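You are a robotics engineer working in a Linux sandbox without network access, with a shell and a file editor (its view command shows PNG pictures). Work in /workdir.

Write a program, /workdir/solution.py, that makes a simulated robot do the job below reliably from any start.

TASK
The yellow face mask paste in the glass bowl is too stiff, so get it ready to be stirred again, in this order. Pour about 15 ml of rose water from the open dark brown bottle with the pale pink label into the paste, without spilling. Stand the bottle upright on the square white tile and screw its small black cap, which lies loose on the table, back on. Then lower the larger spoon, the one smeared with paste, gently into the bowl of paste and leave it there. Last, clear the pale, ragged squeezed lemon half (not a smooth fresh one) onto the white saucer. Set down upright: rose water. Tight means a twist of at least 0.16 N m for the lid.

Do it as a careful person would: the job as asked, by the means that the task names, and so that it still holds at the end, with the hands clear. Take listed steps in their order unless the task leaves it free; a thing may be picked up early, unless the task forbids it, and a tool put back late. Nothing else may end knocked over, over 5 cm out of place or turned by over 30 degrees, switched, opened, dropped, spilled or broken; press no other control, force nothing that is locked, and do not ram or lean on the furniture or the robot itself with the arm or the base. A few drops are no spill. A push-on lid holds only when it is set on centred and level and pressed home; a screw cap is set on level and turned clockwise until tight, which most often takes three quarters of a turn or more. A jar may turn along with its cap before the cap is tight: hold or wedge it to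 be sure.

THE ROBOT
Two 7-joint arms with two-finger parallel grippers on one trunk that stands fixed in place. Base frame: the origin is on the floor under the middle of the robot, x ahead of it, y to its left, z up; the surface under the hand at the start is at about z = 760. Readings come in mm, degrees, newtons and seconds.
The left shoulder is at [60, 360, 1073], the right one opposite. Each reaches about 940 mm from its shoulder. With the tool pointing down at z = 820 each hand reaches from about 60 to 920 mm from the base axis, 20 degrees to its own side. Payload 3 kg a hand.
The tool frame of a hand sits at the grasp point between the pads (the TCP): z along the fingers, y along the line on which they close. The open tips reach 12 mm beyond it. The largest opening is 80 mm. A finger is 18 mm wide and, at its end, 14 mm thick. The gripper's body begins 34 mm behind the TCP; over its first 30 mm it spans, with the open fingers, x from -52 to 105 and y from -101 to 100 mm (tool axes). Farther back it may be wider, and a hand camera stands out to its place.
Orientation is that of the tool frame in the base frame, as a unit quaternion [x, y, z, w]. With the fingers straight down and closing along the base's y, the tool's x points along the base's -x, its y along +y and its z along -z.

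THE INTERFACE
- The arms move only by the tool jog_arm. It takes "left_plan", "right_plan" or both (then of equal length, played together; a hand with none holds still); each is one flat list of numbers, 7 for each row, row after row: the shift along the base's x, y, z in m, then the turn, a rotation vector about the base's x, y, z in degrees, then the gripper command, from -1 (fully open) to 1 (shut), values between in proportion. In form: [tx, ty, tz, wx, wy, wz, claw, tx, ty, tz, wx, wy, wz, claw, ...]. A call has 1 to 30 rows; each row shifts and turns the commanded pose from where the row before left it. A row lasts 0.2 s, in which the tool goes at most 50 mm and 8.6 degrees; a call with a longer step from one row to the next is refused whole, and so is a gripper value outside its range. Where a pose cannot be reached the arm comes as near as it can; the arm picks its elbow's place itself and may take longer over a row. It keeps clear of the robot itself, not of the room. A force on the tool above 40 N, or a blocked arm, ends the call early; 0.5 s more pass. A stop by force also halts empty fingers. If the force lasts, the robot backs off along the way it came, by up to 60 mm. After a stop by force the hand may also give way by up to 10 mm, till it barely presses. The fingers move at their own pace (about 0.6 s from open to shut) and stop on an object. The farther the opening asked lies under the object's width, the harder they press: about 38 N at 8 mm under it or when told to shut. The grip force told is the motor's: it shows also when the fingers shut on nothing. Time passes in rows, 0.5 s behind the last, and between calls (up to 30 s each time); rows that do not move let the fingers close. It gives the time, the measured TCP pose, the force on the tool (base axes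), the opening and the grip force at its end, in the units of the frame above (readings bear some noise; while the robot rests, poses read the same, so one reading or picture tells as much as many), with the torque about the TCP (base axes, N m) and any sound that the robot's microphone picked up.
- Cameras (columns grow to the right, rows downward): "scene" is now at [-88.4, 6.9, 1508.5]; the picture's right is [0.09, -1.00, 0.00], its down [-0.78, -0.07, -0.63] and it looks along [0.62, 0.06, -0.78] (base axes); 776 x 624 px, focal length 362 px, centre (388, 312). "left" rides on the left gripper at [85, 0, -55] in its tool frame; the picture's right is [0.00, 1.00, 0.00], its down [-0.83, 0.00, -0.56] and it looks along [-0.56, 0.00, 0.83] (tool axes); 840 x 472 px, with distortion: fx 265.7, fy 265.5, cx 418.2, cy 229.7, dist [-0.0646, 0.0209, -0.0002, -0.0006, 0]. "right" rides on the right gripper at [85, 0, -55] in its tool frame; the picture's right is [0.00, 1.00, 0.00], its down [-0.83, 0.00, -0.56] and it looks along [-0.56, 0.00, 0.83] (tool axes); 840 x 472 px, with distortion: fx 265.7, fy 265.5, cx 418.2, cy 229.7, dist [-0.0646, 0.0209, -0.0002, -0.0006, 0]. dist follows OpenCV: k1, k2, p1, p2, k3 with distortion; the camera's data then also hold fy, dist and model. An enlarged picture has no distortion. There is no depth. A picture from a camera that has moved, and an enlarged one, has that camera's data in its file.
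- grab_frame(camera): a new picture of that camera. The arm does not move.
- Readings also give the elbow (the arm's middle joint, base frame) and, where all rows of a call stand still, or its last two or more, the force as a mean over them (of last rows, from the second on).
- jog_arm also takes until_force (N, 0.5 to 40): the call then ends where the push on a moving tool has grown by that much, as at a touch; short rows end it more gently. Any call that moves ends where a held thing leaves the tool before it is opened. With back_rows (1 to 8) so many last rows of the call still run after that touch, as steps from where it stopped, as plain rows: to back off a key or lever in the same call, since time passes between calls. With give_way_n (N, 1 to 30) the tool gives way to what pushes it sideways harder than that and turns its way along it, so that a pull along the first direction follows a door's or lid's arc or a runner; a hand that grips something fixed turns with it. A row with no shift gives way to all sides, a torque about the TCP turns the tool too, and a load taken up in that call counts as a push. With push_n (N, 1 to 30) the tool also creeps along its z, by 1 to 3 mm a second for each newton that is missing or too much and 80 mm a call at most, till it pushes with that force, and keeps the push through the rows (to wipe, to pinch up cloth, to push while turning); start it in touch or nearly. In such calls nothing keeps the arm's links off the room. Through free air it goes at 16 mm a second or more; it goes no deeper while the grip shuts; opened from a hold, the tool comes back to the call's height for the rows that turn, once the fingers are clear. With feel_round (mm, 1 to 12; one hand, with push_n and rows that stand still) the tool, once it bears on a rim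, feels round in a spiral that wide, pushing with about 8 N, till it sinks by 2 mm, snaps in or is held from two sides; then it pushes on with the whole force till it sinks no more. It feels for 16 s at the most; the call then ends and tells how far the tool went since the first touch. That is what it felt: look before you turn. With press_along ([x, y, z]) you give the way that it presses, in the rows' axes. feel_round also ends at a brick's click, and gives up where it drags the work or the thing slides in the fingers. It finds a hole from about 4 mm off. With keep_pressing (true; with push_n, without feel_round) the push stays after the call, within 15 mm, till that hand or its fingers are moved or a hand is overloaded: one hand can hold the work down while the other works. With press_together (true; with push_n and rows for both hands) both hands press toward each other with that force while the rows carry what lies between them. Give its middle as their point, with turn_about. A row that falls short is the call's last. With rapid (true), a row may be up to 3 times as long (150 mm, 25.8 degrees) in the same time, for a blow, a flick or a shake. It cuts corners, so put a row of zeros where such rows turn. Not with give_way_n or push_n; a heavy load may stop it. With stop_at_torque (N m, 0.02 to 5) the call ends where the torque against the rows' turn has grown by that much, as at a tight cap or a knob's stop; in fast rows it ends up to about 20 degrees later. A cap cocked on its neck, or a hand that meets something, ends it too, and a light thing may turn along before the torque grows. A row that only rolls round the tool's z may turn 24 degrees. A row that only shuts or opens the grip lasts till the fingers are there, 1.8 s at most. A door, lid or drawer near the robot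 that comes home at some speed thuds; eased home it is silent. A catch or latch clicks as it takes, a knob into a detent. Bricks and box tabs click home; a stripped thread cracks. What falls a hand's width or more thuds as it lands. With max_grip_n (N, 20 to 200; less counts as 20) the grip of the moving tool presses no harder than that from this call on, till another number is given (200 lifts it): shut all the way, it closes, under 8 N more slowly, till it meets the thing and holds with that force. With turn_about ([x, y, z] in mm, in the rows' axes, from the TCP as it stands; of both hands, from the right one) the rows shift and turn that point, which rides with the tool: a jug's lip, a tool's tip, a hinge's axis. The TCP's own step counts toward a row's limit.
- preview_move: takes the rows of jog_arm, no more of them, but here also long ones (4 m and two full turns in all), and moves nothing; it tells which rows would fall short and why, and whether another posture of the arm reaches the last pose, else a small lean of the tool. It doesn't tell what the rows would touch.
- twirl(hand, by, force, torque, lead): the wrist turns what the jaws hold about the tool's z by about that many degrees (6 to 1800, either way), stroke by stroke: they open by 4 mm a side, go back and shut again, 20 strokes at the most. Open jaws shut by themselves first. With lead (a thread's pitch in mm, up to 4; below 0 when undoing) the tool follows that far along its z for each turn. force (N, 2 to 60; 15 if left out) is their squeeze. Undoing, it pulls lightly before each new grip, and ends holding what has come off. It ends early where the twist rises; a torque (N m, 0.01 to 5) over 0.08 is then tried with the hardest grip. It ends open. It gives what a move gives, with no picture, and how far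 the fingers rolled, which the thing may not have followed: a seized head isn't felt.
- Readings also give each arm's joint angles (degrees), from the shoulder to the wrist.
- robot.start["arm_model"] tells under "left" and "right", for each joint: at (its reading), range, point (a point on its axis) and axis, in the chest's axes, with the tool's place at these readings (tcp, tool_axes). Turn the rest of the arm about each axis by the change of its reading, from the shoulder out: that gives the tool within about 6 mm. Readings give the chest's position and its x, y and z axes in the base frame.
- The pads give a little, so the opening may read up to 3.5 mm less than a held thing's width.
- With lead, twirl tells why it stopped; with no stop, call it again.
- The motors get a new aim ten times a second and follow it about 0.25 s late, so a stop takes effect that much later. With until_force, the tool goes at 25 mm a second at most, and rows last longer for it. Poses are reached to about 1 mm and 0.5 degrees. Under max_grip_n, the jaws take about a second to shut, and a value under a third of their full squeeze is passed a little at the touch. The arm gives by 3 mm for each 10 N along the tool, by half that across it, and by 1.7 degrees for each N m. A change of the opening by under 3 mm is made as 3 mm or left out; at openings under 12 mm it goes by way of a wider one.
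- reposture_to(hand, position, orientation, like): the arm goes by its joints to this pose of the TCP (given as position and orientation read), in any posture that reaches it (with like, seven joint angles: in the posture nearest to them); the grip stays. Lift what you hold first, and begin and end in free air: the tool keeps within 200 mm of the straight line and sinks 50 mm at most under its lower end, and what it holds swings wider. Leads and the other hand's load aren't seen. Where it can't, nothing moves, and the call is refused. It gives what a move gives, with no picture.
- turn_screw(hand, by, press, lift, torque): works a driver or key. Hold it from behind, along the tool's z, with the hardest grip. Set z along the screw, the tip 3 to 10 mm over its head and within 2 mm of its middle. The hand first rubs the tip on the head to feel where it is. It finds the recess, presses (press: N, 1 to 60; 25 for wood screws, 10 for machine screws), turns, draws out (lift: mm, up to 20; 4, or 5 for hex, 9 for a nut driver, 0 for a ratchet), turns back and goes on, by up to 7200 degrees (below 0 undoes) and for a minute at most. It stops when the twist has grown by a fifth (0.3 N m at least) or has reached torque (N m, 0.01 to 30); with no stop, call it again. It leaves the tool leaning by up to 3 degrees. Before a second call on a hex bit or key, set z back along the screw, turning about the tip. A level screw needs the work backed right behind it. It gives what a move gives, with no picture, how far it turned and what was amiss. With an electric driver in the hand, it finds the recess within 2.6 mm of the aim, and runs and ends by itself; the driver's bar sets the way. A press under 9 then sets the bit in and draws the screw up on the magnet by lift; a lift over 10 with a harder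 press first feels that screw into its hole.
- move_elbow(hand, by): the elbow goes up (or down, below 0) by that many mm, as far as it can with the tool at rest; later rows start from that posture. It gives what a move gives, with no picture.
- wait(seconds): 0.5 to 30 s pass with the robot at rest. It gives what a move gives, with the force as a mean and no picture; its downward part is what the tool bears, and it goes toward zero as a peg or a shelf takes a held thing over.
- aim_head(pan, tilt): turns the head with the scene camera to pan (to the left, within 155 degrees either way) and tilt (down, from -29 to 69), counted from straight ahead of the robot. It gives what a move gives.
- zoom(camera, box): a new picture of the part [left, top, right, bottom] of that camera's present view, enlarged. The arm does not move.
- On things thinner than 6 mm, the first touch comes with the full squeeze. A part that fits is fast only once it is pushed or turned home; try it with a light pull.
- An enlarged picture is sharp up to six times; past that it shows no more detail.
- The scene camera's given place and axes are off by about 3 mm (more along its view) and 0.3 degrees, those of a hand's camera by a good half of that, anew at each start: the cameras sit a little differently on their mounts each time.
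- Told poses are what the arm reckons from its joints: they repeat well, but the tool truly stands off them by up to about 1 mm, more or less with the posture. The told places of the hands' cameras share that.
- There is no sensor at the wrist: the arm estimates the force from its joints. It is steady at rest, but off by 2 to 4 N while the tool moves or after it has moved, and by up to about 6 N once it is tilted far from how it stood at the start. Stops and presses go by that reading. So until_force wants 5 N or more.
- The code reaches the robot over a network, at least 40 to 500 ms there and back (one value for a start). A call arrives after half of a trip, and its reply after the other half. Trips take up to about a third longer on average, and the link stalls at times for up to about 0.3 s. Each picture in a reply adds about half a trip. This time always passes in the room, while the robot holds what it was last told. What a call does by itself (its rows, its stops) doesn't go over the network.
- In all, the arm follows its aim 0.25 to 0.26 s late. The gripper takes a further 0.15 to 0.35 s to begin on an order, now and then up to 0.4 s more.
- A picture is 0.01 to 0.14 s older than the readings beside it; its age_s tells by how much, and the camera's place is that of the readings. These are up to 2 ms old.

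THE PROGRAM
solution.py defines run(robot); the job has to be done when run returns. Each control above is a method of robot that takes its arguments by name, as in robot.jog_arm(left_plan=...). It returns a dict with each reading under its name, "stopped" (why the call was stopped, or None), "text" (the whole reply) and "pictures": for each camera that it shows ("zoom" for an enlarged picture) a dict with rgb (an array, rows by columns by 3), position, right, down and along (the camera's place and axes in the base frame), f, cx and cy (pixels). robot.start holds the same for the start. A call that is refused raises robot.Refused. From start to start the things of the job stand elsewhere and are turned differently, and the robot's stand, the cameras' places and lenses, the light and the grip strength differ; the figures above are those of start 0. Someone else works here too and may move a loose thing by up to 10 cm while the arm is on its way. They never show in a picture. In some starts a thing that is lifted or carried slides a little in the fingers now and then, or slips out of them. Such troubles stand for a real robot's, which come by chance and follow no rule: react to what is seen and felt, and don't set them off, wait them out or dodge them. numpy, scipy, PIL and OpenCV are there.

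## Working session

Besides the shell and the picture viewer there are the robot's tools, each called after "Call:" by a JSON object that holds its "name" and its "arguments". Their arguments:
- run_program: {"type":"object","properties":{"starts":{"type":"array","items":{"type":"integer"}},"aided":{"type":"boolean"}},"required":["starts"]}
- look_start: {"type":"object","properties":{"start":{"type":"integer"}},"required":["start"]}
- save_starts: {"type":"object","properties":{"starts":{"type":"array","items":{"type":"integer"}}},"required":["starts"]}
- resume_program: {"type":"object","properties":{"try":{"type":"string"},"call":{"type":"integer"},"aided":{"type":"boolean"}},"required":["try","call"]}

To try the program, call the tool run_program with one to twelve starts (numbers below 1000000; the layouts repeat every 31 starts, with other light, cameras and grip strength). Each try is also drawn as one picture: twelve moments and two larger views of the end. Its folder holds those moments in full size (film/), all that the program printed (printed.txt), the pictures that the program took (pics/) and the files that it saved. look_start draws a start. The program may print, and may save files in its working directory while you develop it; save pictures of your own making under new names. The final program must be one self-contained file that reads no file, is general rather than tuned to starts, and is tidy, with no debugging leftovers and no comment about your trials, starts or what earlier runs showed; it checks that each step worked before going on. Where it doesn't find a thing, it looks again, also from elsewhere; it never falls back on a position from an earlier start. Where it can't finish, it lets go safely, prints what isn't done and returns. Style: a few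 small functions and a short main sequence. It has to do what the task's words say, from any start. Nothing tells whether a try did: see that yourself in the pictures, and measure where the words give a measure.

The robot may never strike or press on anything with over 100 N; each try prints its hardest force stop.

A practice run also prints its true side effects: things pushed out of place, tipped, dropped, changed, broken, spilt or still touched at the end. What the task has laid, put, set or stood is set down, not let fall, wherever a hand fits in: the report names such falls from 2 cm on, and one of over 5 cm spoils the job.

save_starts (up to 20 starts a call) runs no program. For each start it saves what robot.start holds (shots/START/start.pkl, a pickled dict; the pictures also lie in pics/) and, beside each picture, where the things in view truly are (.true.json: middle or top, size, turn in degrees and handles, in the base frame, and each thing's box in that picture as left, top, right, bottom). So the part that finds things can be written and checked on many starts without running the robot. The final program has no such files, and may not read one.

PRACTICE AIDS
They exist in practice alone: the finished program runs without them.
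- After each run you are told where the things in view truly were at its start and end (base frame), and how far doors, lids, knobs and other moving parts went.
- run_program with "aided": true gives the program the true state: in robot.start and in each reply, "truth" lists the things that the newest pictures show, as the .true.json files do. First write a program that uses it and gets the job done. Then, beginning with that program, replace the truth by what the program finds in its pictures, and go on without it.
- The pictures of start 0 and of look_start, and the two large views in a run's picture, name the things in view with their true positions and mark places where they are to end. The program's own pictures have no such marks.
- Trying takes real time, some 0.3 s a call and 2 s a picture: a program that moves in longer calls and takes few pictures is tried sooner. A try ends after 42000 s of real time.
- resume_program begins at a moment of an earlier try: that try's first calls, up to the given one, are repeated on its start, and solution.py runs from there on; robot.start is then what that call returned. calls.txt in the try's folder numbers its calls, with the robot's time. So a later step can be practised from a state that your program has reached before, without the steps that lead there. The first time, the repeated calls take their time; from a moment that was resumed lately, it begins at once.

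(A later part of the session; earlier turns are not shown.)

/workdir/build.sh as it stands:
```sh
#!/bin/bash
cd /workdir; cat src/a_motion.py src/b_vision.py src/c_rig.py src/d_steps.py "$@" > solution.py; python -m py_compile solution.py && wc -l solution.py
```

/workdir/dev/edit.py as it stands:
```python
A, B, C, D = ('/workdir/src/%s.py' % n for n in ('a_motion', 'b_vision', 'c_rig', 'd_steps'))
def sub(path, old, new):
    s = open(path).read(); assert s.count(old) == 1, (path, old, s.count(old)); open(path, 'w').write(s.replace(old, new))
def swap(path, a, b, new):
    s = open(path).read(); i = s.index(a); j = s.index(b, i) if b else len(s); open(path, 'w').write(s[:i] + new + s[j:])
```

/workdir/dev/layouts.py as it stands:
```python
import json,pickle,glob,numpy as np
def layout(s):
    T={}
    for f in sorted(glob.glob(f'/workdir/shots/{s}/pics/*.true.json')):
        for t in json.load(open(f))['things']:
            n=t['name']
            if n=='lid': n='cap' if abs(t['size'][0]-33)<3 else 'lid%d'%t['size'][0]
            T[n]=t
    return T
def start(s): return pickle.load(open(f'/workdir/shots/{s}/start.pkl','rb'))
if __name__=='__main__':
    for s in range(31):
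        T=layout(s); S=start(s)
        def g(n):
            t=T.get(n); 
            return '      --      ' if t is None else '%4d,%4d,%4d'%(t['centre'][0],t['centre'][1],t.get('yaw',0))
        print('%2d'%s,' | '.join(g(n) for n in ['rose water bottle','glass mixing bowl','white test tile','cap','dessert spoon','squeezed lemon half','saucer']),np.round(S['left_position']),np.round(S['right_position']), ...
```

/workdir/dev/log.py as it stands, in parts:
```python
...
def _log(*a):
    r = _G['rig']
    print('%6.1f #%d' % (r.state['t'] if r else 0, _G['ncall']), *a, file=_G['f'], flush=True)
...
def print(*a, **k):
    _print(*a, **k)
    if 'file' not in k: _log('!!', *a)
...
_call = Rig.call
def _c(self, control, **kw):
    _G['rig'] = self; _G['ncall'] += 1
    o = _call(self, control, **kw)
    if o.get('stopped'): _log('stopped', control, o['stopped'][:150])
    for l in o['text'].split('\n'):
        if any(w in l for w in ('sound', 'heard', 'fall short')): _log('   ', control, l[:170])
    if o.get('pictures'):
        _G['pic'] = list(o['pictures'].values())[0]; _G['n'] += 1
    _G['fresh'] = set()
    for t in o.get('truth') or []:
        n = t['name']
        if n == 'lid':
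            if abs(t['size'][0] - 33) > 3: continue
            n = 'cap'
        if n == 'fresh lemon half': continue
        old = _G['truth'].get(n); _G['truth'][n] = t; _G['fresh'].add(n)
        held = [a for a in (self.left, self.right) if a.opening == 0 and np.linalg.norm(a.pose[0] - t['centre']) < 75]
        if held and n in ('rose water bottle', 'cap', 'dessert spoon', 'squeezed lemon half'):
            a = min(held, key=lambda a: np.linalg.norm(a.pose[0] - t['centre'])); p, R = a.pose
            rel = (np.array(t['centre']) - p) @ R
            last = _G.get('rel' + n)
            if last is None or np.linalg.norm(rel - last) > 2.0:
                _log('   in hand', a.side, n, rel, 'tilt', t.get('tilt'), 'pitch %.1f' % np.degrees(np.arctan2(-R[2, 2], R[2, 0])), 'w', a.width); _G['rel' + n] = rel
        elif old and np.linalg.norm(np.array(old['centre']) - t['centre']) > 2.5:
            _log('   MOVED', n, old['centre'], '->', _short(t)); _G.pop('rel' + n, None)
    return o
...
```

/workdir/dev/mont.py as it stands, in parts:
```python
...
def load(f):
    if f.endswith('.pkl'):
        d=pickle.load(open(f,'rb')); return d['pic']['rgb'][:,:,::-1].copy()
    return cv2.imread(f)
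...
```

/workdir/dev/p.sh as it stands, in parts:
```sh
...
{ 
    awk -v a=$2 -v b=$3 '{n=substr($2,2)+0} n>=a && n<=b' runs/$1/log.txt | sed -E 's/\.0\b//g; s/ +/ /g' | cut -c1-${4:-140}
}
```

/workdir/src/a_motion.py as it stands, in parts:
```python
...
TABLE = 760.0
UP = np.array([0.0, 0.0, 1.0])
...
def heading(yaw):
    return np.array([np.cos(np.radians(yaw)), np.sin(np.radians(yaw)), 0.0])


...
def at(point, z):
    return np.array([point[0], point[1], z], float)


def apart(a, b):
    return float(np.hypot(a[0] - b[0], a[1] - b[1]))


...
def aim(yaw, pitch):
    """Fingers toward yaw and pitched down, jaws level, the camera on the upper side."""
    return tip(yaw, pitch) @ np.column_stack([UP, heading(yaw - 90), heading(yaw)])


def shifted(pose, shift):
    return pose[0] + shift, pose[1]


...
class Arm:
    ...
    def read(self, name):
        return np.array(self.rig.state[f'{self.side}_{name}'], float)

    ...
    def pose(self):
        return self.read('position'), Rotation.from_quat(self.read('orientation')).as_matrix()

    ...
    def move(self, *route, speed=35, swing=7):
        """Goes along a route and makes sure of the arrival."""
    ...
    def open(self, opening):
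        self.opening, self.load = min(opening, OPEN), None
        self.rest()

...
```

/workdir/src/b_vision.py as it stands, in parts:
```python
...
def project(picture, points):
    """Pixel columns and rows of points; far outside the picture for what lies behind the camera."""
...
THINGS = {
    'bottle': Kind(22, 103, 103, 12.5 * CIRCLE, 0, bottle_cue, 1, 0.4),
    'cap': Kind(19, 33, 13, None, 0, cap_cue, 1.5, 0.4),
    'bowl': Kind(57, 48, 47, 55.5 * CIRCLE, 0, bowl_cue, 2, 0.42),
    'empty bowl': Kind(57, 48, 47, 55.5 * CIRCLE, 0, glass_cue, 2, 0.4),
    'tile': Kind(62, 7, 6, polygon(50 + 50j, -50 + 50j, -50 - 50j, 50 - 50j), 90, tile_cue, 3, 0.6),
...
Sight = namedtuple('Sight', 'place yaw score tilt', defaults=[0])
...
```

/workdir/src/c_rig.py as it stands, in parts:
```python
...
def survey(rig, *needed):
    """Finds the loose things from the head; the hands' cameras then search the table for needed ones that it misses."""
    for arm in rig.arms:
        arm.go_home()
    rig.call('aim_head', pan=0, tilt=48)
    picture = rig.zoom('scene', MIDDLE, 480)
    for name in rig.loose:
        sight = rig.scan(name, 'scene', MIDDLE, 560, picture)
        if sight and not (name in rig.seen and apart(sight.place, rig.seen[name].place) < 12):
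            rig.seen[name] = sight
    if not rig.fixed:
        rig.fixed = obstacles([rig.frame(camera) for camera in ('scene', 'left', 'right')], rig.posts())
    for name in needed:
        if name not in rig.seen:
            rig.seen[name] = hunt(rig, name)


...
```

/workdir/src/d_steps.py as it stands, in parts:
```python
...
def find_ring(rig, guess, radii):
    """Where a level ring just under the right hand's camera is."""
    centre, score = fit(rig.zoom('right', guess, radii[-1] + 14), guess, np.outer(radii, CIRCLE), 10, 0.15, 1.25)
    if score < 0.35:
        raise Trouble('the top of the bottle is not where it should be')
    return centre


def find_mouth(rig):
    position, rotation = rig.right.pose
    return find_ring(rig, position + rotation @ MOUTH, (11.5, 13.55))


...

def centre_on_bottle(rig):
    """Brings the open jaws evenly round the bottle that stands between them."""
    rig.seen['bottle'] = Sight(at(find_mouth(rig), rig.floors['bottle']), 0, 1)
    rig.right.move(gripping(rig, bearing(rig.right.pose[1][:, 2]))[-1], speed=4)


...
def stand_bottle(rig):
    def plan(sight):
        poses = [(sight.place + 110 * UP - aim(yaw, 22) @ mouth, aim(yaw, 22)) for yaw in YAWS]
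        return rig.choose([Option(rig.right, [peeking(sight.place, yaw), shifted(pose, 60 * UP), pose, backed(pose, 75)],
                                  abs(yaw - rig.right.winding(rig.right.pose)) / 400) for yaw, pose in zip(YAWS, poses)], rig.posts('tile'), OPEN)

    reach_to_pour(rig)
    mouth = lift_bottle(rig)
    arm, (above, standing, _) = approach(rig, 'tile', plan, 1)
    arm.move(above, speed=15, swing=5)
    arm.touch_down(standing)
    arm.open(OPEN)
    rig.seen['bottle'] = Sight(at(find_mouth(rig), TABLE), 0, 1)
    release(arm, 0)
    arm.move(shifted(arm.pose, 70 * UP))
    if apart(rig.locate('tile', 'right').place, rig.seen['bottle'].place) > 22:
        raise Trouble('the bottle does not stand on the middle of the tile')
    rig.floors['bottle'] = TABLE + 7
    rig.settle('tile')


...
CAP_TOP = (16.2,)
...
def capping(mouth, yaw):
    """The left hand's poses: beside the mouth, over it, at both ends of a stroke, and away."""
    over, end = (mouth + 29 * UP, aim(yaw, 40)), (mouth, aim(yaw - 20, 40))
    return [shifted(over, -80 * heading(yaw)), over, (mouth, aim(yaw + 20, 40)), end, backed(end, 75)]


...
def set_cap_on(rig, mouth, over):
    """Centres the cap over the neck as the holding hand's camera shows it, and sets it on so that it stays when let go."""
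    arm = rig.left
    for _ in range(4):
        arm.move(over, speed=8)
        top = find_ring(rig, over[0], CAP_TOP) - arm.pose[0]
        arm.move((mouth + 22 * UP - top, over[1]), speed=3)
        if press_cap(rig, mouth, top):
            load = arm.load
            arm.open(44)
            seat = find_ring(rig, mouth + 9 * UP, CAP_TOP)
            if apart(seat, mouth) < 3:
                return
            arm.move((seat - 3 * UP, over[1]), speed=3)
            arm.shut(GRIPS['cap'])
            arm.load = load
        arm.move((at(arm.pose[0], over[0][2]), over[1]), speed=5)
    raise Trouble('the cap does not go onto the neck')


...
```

```bash
cd /workdir && for s in 129 133 135 136 138 139; do echo == $s; sed -n '/STEP screw/,/shut left/p' runs/034_start$s/log.txt | grep "see bottle\|mouth" | sed -E 's/\.0\b//g; s/ +/ /g; s/ yaw.*//' | cut -c1-120; done; grep "see spoon" runs/034_start130/log.txt | grep "reach 25" | cut -c1-110
```

```text
== 129
 297.5 #218 see bottle scene reach 560 [ 347.6 -229.1] 0.61 err [ 4.6 -1.1] 
 297.5 #219 see bottle scene reach 25 [ 347.1 -227.8] 0.69 err [4.1 0.2] 
 320 #232 see bottle right reach 25 [ 351.7 -235. ] 0.66 err [ 8.7 -7. ] 
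 322.5 #235 see bottle right reach 25 [ 341.7 -228.5] 0.63 err [-1.3 -0.5] 
 325.7 #238 mouth [ 343.4 -227.5 870.5] 0.68 guess [ 341.4 -227.4 877. ] true [343, -228, 818]
 330.1 #242 mouth [ 343.5 -227.5 870.5] 0.67 guess [ 344.4 -228.3 869.7] true [344, -228, 819]
== 133
 185.9 #130 see bottle scene reach 560 [ 460.9 -223.6] 0.51 err [-15.1 2.4] 
 185.9 #131 see bottle scene reach 25 [ 460.5 -223.7] 0.59 err [-15.5 2.3] 
 204.8 #141 see bottle right reach 25 [ 476.8 -224.9] 0.68 err [0.8 1.1] 
 207.2 #144 see bottle right reach 25 [ 475.2 -226. ] 0.72 err [-0.8 -0. ] 
 210.2 #147 mouth [ 476.2 -226. 870.6] 0.70 guess [ 474.5 -226.4 869.7] true [476, -226, 818]
 213.8 #151 mouth [ 476.7 -225.6 870.9] 0.69 guess [ 476.5 -225.9 869.7] true [476, -226, 819]
== 135
 226.2 #132 see bottle scene reach 560 [ 334. -117.] 0.70 err [-9. 2.] 
 226.2 #133 see bottle scene reach 25 [ 346.6 -121.3] 0.77 err [ 3.6 -2.3] 
 256 #146 see bottle right reach 25 [ 352.9 -124.5] 0.60 err [ 9.9 -5.5] 
 259.5 #149 see bottle right reach 25 [ 344.2 -118.7] 0.62 err [1.2 0.3] 
 263.6 #152 mouth [ 342.9 -118.5 870. ] 0.69 guess [ 344.8 -119.1 876.5] true [343, -119, 818]
 269.3 #156 mouth [ 343. -118.1 870.2] 0.66 guess [ 342.7 -118.3 870.5] true [344, -118, 819]
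== 136
 198.4 #133 see bottle scene reach 560 [613.2 -44. ] 0.53 err [-23.8 0. ] 
 198.4 #134 see bottle scene reach 25 [612.6 -42.9] 0.58 err [-24.4 1.1] 
 235.8 #148 see bottle right reach 25 [636.6 -50.1] 0.58 err [-0.4 -6.1] 
 239 #151 see bottle right reach 25 [637.5 -42.5] 0.63 err [0.5 1.5] 
 242.1 #154 mouth [637. -45. 870.4] 0.65 guess [637.1 -43.2 870.4] true [637, -44, 818]
 245.9 #158 mouth [637. -45. 870.6] 0.67 guess [637.3 -44.5 870.4] true [637, -44, 819]
== 138
 238.3 #164 see bottle scene reach 560 [ 359. -149.6] 0.67 err [-10. 3.4] 
 238.3 #165 see bottle scene reach 25 [ 372.1 -154.6] 0.71 err [ 3.1 -1.6] 
 259.9 #176 see bottle right reach 25 [ 376.3 -157.4] 0.69 err [ 7.3 -4.4] 
 262.4 #179 see bottle right reach 25 [ 368.4 -153.1] 0.60 err [-0.6 -0.1] 
 265.6 #182 mouth [ 369.9 -153.4 869.9] 0.67 guess [ 368.3 -153.3 877.8] true [369, -153, 818]
 269.8 #186 mouth [ 369.7 -153.1 870.3] 0.72 guess [ 369.7 -153.8 870.3] true [369, -153, 819]
== 139
 202 #130 see bottle scene reach 560 [ 631.4 -203.8] 0.63 err [-27.6 9.2] 
 202 #131 see bottle scene reach 25 [ 629.4 -205.8] 0.62 err [-29.6 7.2] 
 223.7 #141 see bottle right reach 25 [ 641.3 -220.3] 0.03 err [-17.7 -7.3] LOW
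 223.7 #142 see bottle right reach 130 [ 663.1 -221.3] 0.65 err [ 4.1 -8.3] 
 223.7 #143 see bottle right reach 25 [ 663.7 -221. ] 0.64 err [ 4.7 -8. ] 
 229.6 #148 see bottle right reach 25 [ 659.6 -212.4] 0.58 err [0.6 0.6] 
 232.4 #151 see bottle right reach 25 [ 658.8 -213.4] 0.64 err [-0.2 -0.4] 
 235.6 #154 mouth [ 659.3 -213.2 870.4] 0.66 guess [ 658.8 -213.2 869.9] true [659, -213, 818]
 239.8 #158 mouth [ 660.1 -212.9 870.3] 0.64 guess [ 659.4 -213.8 869.6] true [660, -213, 819]
  11.4 #14 see spoon scene reach 25 [329.  257.9] 0.65 err [1.4 1.4] dyaw -2 
 170.9 #135 see spoon scene reach 25 [329.  257.9] 0.65 err [1.4 1.4] dyaw -2 
 326.7 #228 see spoon scene reach 25 [329.  257.9] 0.65 err [1.4 1.4] dyaw -2 
 344.4 #234 see spoon right reach 25 [328.8 258.6] 0.90 err [1.3 2. ] dyaw -1 
 371.8 #260 see spoon scene reach 25 [383.7 333.2] 0.47 err [-1.   2.5] dyaw -1 
 371.8 #261 see spoon scene reach 25 [582.9  30.8] 0.24 err [ 198.2 -300. ] dyaw 31 LOW
 371.8 #262 see spoon scene reach 25 [ 760.9 -458.2] 0.25 err [ 376.2 -789. ] dyaw 20 LOW
 371.8 #263 see spoon scene reach 25 [387.9 338.7] 0.29 err [3.2 7.9] dyaw 114 LOW
 399.7 #269 see spoon right reach 25 [385.  331.9] 0.89 err [0.4 1.1] dyaw 0 
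```

```bash
cd /workdir && for s in 129 130 133 135 136 138 139; do echo == $s; sed -n '/STEP screw/,/stroke/p' runs/034_start$s/log.txt | grep "captop\|stopped\|mouth" | tail -n +2| sed -E 's/\.0\b//g; s/ +/ /g; s/ yaw \S+//; s/guess [^]]*\]//' | cut -c1-120; done
```

```text
== 129
 330.1 #242 mouth [ 343.5 -227.5 870.5] 0.67  true [344, -228, 819] tilt 0 z [767, 870]
 364.2 #258 captop [ 344.5 -226.7 902.4] 0.76  true [345, -227, 892] tilt 1 z [882, 902]
 371.1 #263 captop [ 343.2 -227.5 875.9] 0.82  true [344, -228, 867] tilt 0 z [856, 877]
 373.4 #266 captop [ 343.2 -227.5 876. ] 0.86  true [344, -228, 867] tilt 0 z [856, 877]
== 130
 198 #150 mouth [ 383.3 -220.9 871. ] 0.75  true [383, -221, 819] tilt 0 z [767, 870]
 228.3 #166 captop [ 381.8 -219.3 903.4] 0.49  true [383, -220, 894] tilt 0 z [884, 904]
 235.1 #171 captop [ 384.4 -221. 890.1] 0.86  true [384, -221, 880] tilt 0 z [870, 890]
 241.2 #172 stopped jog_arm stopped in row 12 (left hand): it sank and bears again, or is held from two sides; the comma
 242.4 #175 captop [ 382.1 -219.9 876.5] 0.85  true [382, -220, 867] tilt 1 z [856, 877]
 244.5 #178 captop [ 382.2 -220. 876.5] 0.89  true [382, -220, 867] tilt 1 z [856, 877]
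== 133
 213.8 #151 mouth [ 476.7 -225.6 870.9] 0.69  true [476, -226, 819] tilt 0 z [767, 870]
 245.4 #167 captop [ 478.2 -225. 902.2] 0.67  true [478, -225, 892] tilt 0 z [882, 902]
 252.1 #172 captop [ 476.4 -225.9 883. ] 0.82  true [476, -226, 873] tilt 0 z [863, 883]
 254.4 #175 captop [ 476.3 -225.2 876.5] 0.88  true [476, -225, 867] tilt 0 z [856, 877]
== 135
 269.3 #156 mouth [ 343. -118.1 870.2] 0.66  true [344, -118, 819] tilt 0 z [767, 870]
 312.9 #172 captop [ 342.6 -118. 900.7] 0.81  true [343, -118, 891] tilt 0 z [881, 901]
 321.1 #177 captop [ 342.4 -118.2 878.3] 0.81  true [343, -118, 869] tilt 0 z [859, 879]
 324.5 #180 captop [ 342.9 -118.1 875.7] 0.86  true [344, -118, 867] tilt 0 z [856, 877]
== 136
 245.9 #158 mouth [637. -45. 870.6] 0.67  true [637, -44, 819] tilt 0 z [767, 870]
 273.7 #173 captop [636. -44. 902.5] 0.41  true [636, -45, 893] tilt 0 z [883, 903]
 280.5 #178 captop [637.6 -46.8 890. ] 0.82  true [638, -46, 880] tilt 0 z [870, 890]
 287.1 #179 stopped jog_arm stopped in row 12 (left hand): it sank and bears again, or is held from two sides; the comma
 288.4 #182 captop [637.5 -43.9 876.2] 0.80  true [638, -43, 867] tilt 1 z [856, 877]
 290.7 #185 captop [637.6 -44. 876.3] 0.90  true [638, -43, 867] tilt 1 z [856, 877]
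== 138
 269.8 #186 mouth [ 369.7 -153.1 870.3] 0.72  true [369, -153, 819] tilt 0 z [767, 870]
 300.8 #202 captop [ 372.8 -153.6 901.6] 0.72  true [372, -154, 892] tilt 0 z [882, 902]
 308 #207 captop [ 369.5 -153.3 876.8] 0.86  true [369, -154, 868] tilt 0 z [858, 878]
 310.5 #210 captop [ 369.3 -153. 875.7] 0.89  true [369, -153, 867] tilt 0 z [856, 877]
== 139
 239.8 #158 mouth [ 660.1 -212.9 870.3] 0.64  true [660, -213, 819] tilt 0 z [767, 870]
 275.8 #175 captop [ 661. -211.6 901.7] 0.71  true [661, -212, 892] tilt 1 z [882, 902]
 283.2 #180 captop [ 660.5 -213.7 889.6] 0.86  true [660, -214, 880] tilt 0 z [870, 890]
 289.9 #181 stopped jog_arm stopped in row 12 (left hand): it sank and bears again, or is held from two sides; the comma
 291.2 #184 captop [ 659.3 -213.4 876. ] 0.84  true [659, -214, 867] tilt 1 z [856, 877]
 293.9 #187 captop [ 659.3 -213.6 876.1] 0.89  true [659, -214, 867] tilt 1 z [856, 877]
```

```bash
cd /workdir && cat > dev/r1.py <<'EOF'
import pickle,sys,glob
for f in ('a_motion','b_vision'): exec(open(f'/workdir/src/{f}.py').read())
out=[]
for f in sys.argv[1:]:
    d=pickle.load(open('runs/'+f+'_ring.pkl','rb')); p=d['pic']; c=d['found']; r=abs(d['outlines'][-1][0])
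    im=(255*(p['rgb']/255.)**0.6).astype(np.uint8)[...,::-1].copy(); print(f,im.shape,np.round(p['position']-c,1))
    for u in project(p,np.array([c+r*heading(a) for a in range(0,360,10)])): cv2.circle(im,tuple(int(x) for x in u),2,(0,0,255),-1)
    k=min(500/im.shape[1],400/im.shape[0]); im=cv2.resize(im,None,fx=k,fy=k,interpolation=cv2.INTER_AREA); o=np.zeros((400,500,3),np.uint8); o[:im.shape[0],:im.shape[1]]=im; out.append(o)
while len(out)%3: out.append(out[0]*0)
cv2.imwrite('m1.png',np.vstack([np.hstack(out[i:i+3]) for i in range(0,len(out),3)]))
EOF
python dev/r1.py 034_start136/173 034_start130/166 034_start139/175 034_start136/178 034_start135/172 034_start139/180
```

```text
034_start136/173 (475, 840, 3) [  4.5 -15.7  11.9]
034_start130/166 (475, 840, 3) [ 10.8 -15.4  13.7]
034_start139/175 (475, 840, 3) [ -0.6 -18.5  15.7]
034_start136/178 (475, 840, 3) [  3.  -12.9  24.3]
034_start135/172 (475, 840, 3) [ 14.6 -10.   18.1]
034_start139/180 (475, 840, 3) [ -0.1 -16.4  27.9]
```

View /workdir/m1.png

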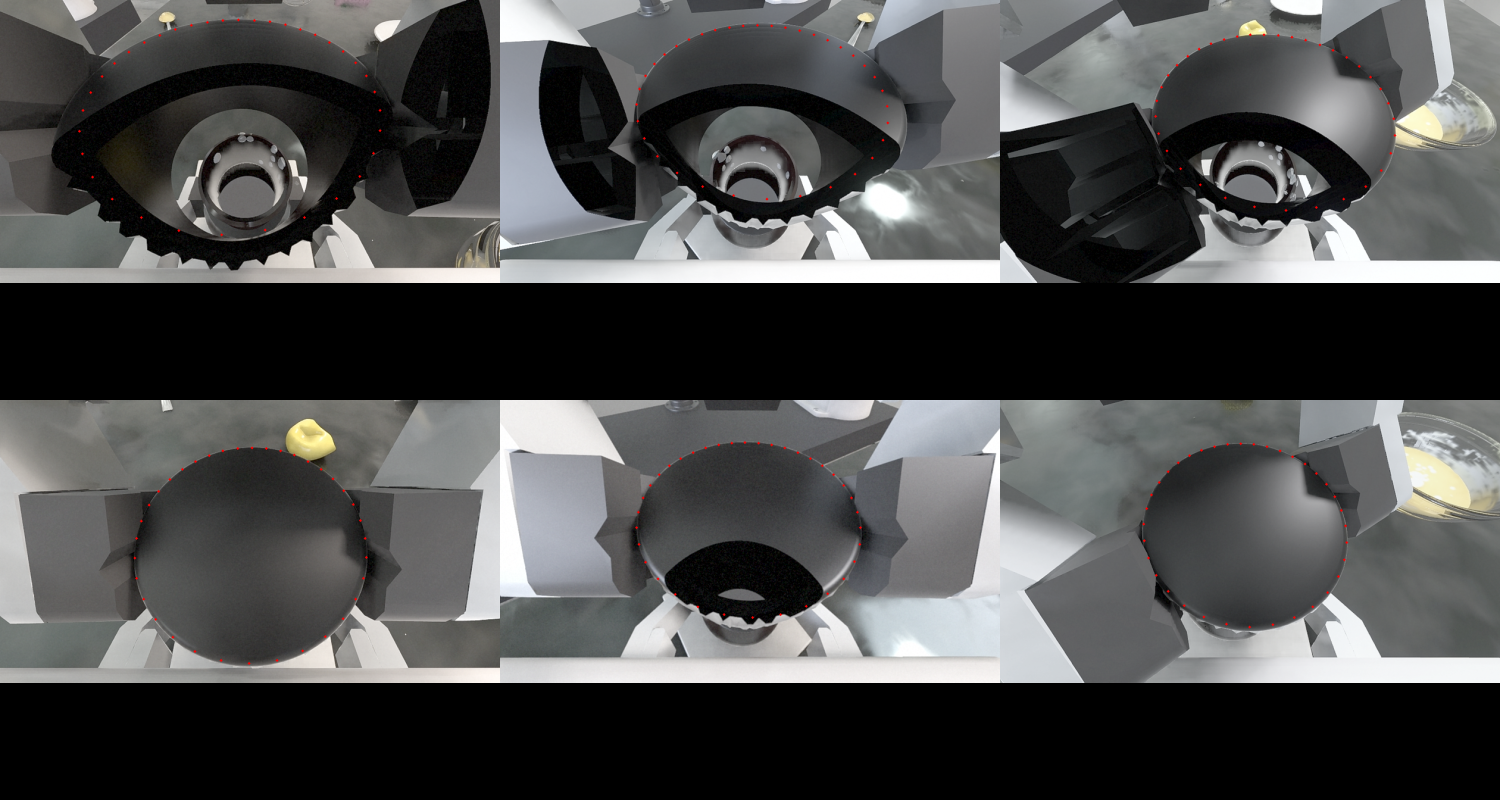

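```bash
cd /workdir && python - <<'EOF'
exec(open('dev/edit.py').read())
sub(D, "(mouth + 29 * UP, aim(yaw, 40))", "(mouth + 27 * UP, aim(yaw, 40))")
sub(D, """        arm.move(over, speed=8)
        top = find_ring(rig, over[0], CAP_TOP) - arm.pose[0]
""", """        arm.move(over, shifted(over, -7 * UP), speed=7)
        top = find_ring(rig, mouth + 23 * UP, CAP_TOP) - arm.pose[0]
""")
sub(D, '''def centre_on_bottle(rig):
    """Brings the open jaws evenly round the bottle that stands between them."""
    rig.seen['bottle'] = Sight(at(find_mouth(rig), rig.floors['bottle']), 0, 1)
''', '''def note_bottle(rig):
    """Sees where the bottle stands between the open jaws, on the table or on the tile."""
    mouth = find_mouth(rig)
    rig.floors['bottle'] = TABLE + (THINGS['tile'].height if mouth[2] > TABLE + 107 else 0)
    rig.seen['bottle'] = Sight(at(mouth, rig.floors['bottle']), 0, 1)


def centre_on_bottle(rig):
    note_bottle(rig)
''')
sub(D, """    rig.seen['bottle'] = Sight(at(find_mouth(rig), TABLE), 0, 1)
""", """    note_bottle(rig)
""")
sub(D, """    rig.floors['bottle'] = TABLE + 7
    rig.settle""", """    rig.settle""")
sub(C, "apart(sight.place, rig.seen[name].place) < 12", "apart(sight.place, rig.seen[name].place) < 35")
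L='/workdir/dev/log.py'
sub(L, """    o = _call(self, control, **kw)
""", """    o = _call(self, control, **kw)
    if control == 'wait' and kw['seconds'] == 5 and self.right.load:
        a = self.right; ax = a.pose[1] @ a.load.origin[1][2]; _log('TILT %.2f' % np.degrees(np.arccos(ax[2])), 'roll %.0f' % np.degrees(np.arcsin(a.pose[1][2, 1])), 'F', a.read('gripper_force'))
""")
EOF
for s in 129 130 131 133 135 136 138 139; do echo $s $(grep "choose 252\|ANGLE" runs/034_start$s/log.txt | sed -E 's/.*rating \S+ cost (\S+).*/c\1/; s/.*ANGLE/A/') ; done; cat dev/ladder.py | head -30
```

```text
129 c0.13 A 78.2 mouth [ 48.8 0.2 -22.2] c0.13 A 79.6 mouth [ 47.4 0.2 -22.5] c0.13 A 80.2 mouth [ 49.2 0.2 -22.1]
130 c0.00 A 81.9 mouth [ 48.7 -0. -22.7] c0.00 A 83.4 mouth [ 48.7 -0.3 -23. ]
131 c0.16 A 79.0 mouth [ 49.1 -0.7 -22.8] c0.16 A 80.4 mouth [ 49.8 -0.8 -21.7] c0.16
133 c0.13 A 83.3 mouth [ 48.8 0.8 -22.1] c0.13 A 84.5 mouth [ 48.9 0.2 -21.8]
135 c0.10 A 81.2 mouth [ 49.1 0.2 -22.1] c0.10 A 82.1 mouth [ 48. 0.2 -21.9]
136 c0.13 A 78.8 mouth [ 48.8 -0.8 -22.4] c0.13 A 80.7 mouth [ 49.1 -0.4 -21.6]
138 c0.00 A 82.1 mouth [ 48.4 0.2 -22. ] c0.00 A 84.0 mouth [ 48.3 0.2 -22.4] c0.00 A 84.5 mouth [ 48.3 0.7 -22.5]
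139 c0.00 A 78.6 mouth [ 48.2 0.5 -23. ] c0.08 A 80.5 mouth [ 49.1 0.6 -21.9]


def pour(rig):
    take_bottle(rig)
    mouth, depth = measure_bottle(rig)
    angle = np.interp(depth, (30, 46.5, 60, 80), (62, 73, 78, 86))
    for k in range(9):
        angle += (2, 0, 2, 2, 2, 0, 3, 3, 3)[k] if k else 2
        tilt_bottle(rig, mouth, angle)
        mouth, depth = measure_bottle(rig)
        if depth > 84:
            break
STEPS['pour the rose water'] = pour
```

```bash
cd /workdir && ./build.sh dev/log.py && cat dev/all.sh && cat dev/sim.py | head -70 && cat dev/s5.py | head -60
```

```text
1390 solution.py
#!/bin/bash
cd /workdir; export OMP_NUM_THREADS=1 OPENBLAS_NUM_THREADS=1
python dev/s5.py 0,1,2,3,4,5,6,7,8,9,10,11,12,13,14,15 $1 > /tmp/a.txt 2>&1 &
python dev/s5.py 16,17,18,19,20,21,22,23,24,25,26,27,28,29,30 $1 > /tmp/b.txt 2>&1; wait; cat /tmp/a.txt /tmp/b.txt
"""Offline kinematic stand-in: runs the steps with true places, to check the planning on all layouts."""
import sys, time; sys.path.insert(0, '/workdir/dev')
from layouts import layout, start
for f in ('a_motion', 'b_vision', 'c_rig', 'd_steps'):
    exec(compile(open(f'/workdir/src/{f}.py').read(), f'/workdir/src/{f}.py', 'exec'))
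np.set_printoptions(precision=1, suppress=True, linewidth=200)
mounting_error = lambda p: np.zeros(3)
def world(n, rng=None):
    T = layout(n); c = np.array(T['squeezed lemon half']['centre'][:2]) - (178, 115)
    W = {k: [at(T[v]['centre'], TABLE), T[v].get('yaw', 0)] for k, v in dict(bottle='rose water bottle', bowl='glass mixing bowl', tile='white test tile', spoon='dessert spoon', lemon='squeezed lemon half', saucer='saucer').items()}
    W['cap'] = [at(c, TABLE), 0]; W['spoon'][0] += 61 * heading(W['spoon'][1]); W['empty bowl'] = [at(c + (185, 465), TABLE), 0]
    clutter = [(c[0] + x, c[1] + y, r, 760 + h) for x, y, r, h in [(45, -445, 15, 14), (-85, -465, 56, 96), (35, -595, 32, 86), (-80, -585, 45, 105), (170, -560, 74, 85), (345, -365, 40, 45), (210, -570, 42, 57), (25, 475, 41, 55), (175, 590, 44, 95)]]
    return W, clutter
class Refused(Exception): pass
class Fake:
    Refused = Refused
    def __init__(s, n):
        s.start = start(n); s.rig = None; s.t = 0; s.W, s.clutter = world(n); s.held = {}; s.depth = 50; s.log = []
    def jog_arm(s, **kw):
        out = {'stopped': None, 'text': ''}
        for side in ('left', 'right'):
            if side + '_plan' not in kw: continue
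            a = getattr(s.rig, side); rows = np.reshape(kw[side + '_plan'], (-1, 7)); assert len(rows) <= 30
            p, R = a.pose; q = a.joints[None]; p0, R0 = a.forward(q)[:2]; dp = p - p0[0]; dR = R0[0].T @ R
            for r in rows:
                assert np.linalg.norm(r[:3]) <= 0.05 and np.linalg.norm(r[3:6]) <= 8.6
                p = p + 1000 * r[:3]; R = spin(r[3:6], 1) @ R
                q, miss = a.solve(q, (p - dp)[None], (R @ dR.T)[None]); s.t += 0.2
            if miss[0] > 1:
                p1, R1 = a.forward(q)[:2]; p, R = p1[0] + dp, R1[0] @ dR
            w = (1 - rows[-1, 6]) * 40
            if w < 1:
                if side not in s.held:
                    d = {k: apart(v[0] - (96 * heading(v[1]) if k == 'spoon' else 0), p) for k, v in s.W.items() if k in ('bottle', 'cap', 'spoon', 'lemon') and not (k == 'bottle' and side == 'left' and p[2] > 850) and not (k == 'cap' and side == 'right' and 0)}
                    k = min(d, key=d.get); s.held[side] = k, (s.W[k][0] - p) @ R, heading(s.W[k][1]) @ R
                k, rel, h = s.held[side]; s.W[k] = [p + R @ rel, bearing(R @ h)]; w = dict(bottle=42, cap=32, spoon=9, lemon=41)[k]
            else: s.held.pop(side, None)
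            out.update({side + '_position': p, side + '_orientation': Rotation.from_matrix(R).as_quat(), side + '_joint angles': np.degrees(q[0]), side + '_width': w})
        s.t += 0.8; out['t'] = s.t
        return out
    def preview_move(s, **kw): return {'text': ''}
    def wait(s, **kw): return {}
    def aim_head(s, **kw): return {}
    def reposture_to(s, hand, position, orientation, like):
        a = getattr(s.rig, hand); q = np.radians(like)[None]; R = Rotation.from_quat(orientation).as_matrix()
        for _ in range(10): q, miss = a.solve(q, np.array(position)[None], R[None])
        s.log.append('REPOSTURE ' + hand)
        return {hand + '_joint angles': np.degrees(q[0]), hand + '_position': position, hand + '_orientation': orientation, 'stopped': None, 'text': ''}
def _inspect(self, name, camera, place):
    p, yaw = self.robot.W[name]
    return Sight(at(p, self.floors[name]), yaw, 0.9) if apart(p, place) < 25 else Sight(place, 0, 0)
Rig.inspect = _inspect
Rig.scan = lambda self, name, camera, centre, reach, picture=None: _inspect(self, name, camera, self.robot.W[name][0])
Rig.zoom = Rig.frame = Rig.photo = lambda self, *a, **k: {'rgb': 0}
search = lambda *a: Sight(0, 0, 1)
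reframed = lambda *a: None
obstacles = lambda pictures, known: list(RIG.robot.clutter)
_choose = Rig.choose
def _ch(self, options, posts, opening, *a, **k):
    t = time.process_time(); who = sys._getframe(1).f_code.co_qualname.replace('.<locals>', '')
    try: o = _choose(self, options, posts, opening, *a, **k)
    except Trouble:
        self.robot.log.append(f'{who}:NONE'); raise
    r = o.arm.foresee([o.route], posts, opening)[0][0]
    self.robot.log.append('%s:%s%.2f' % (who, o.arm.side[0], r)); self.robot.cpu = max(getattr(self.robot, 'cpu', 0), time.process_time() - t); self.robot.last = o
    return o
Rig.choose = _ch
def make(n):
    global RIG
    robot = Fake(n); RIG = robot.rig = Rig(robot); return RIG
exec(open('/workdir/dev/sim.py').read())
seed = int(sys.argv[2]) if len(sys.argv) > 2 else 0
for n in map(int, sys.argv[1].split(',')) if len(sys.argv) > 1 and sys.argv[1] != 'all' else range(31):
    rig = make(n); rig.robot.depth = 62; W = rig.robot.W; moved = ''
    if seed:
        rng = np.random.default_rng(seed * 100 + n)
        for name in rng.choice(['bottle', 'bowl', 'tile', 'spoon', 'lemon', 'saucer', 'cap'], 3, replace=False):
            for _ in range(50):
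                p = W[name][0] + rng.uniform(40, 100) * heading(rng.uniform(0, 360))
                mine = [p - b * heading(W[name][1]) for b in (range(0, 150, 20) if name == 'spoon' else [0])]
                rest = [(q - b * heading(y), THINGS[k].radius) for k, (q, y) in W.items() if k != name for b in (range(0, 150, 20) if k == 'spoon' else [0])] + [(c, c[2]) for c in rig.robot.clutter]
                if all(apart(m, q) > r + THINGS[name].radius + 35 for m in mine for q, r in rest) and 300 < p[0] < 900 and np.hypot(*p[:2]) < max(920, np.hypot(*W[name][0][:2])): W[name][0] = p; moved += ' %s%s' % (name, p[:2].round()); break
    for s in STEPS:
        if not attempt(rig, s): rig.robot.log.append('!!FAILED')
    short = [l.replace('lay_spoon.', 'S').replace('clear_lemon.', 'L').replace('plan_', '').replace('reach_bottle.plan', 'gb').replace('tilt_bottle.plan', 'tilt').replace('stand_bottle.plan', 'stand').replace('take_cap.plan', 'cap').replace('<lambda>', 'lay') for l in rig.robot.log if not l.endswith('1.00') and not l.endswith('0.99')]
    print(n, *short, moved, flush=True)
```

```bash
cd /workdir && tail -n +70 dev/sim.py | head; grep -n "find_ring\|water_depth" dev/s*.py | cut -c1-120 | head; grep -q "^Rig.confirm" dev/sim.py || echo "Rig.confirm = lambda *a: None" >> dev/sim.py; timeout 500 python dev/s5.py 16,17 2>&1 | tail -8 | cut -c1-250
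```

```text
    robot = Fake(n); RIG = robot.rig = Rig(robot); return RIG
def why(arm, route, posts, opening):
    q = arm.joints[None]; p, r = arm.forward(q)[:2]
    others, their = arm.other.body(arm.other.joints[None], arm.other.width); worst = (9,)
    for i, pose in enumerate(arm.way(route[0]) + route[1:]):
        shift = pose[0] - p; turn = Rotation.from_matrix(pose[1] @ r.mT).as_rotvec()
        count = int(max(np.linalg.norm(shift) / 50, np.linalg.norm(turn) / 0.25)) + 1
        for _ in range(count):
            p, r = p + shift / count, Rotation.from_rotvec(turn / count).as_matrix() @ r
            q, miss = arm.solve(q, p, r); c, rad = arm.body(q, opening)
dev/sim.py:87:def find_ring(rig, guess, radii):
16 reach.plan:r0.56 tilt:r0.62 yaw-30/c0.2 tilt:r0.58 yaw-30/c0.2 reach.plan:r0.97 reach.plan:l0.46 cap_bottle:l0.91 Slay:r0.94 REPOSTURE right 
17 reach.plan:r0.59 tilt:r0.64 yaw100/c0.1 tilt:r0.64 yaw100/c0.1 reach.plan:r0.97 reach.plan:l0.81 REPOSTURE left reach.plan:r0.88 Slay:r0.95 
```

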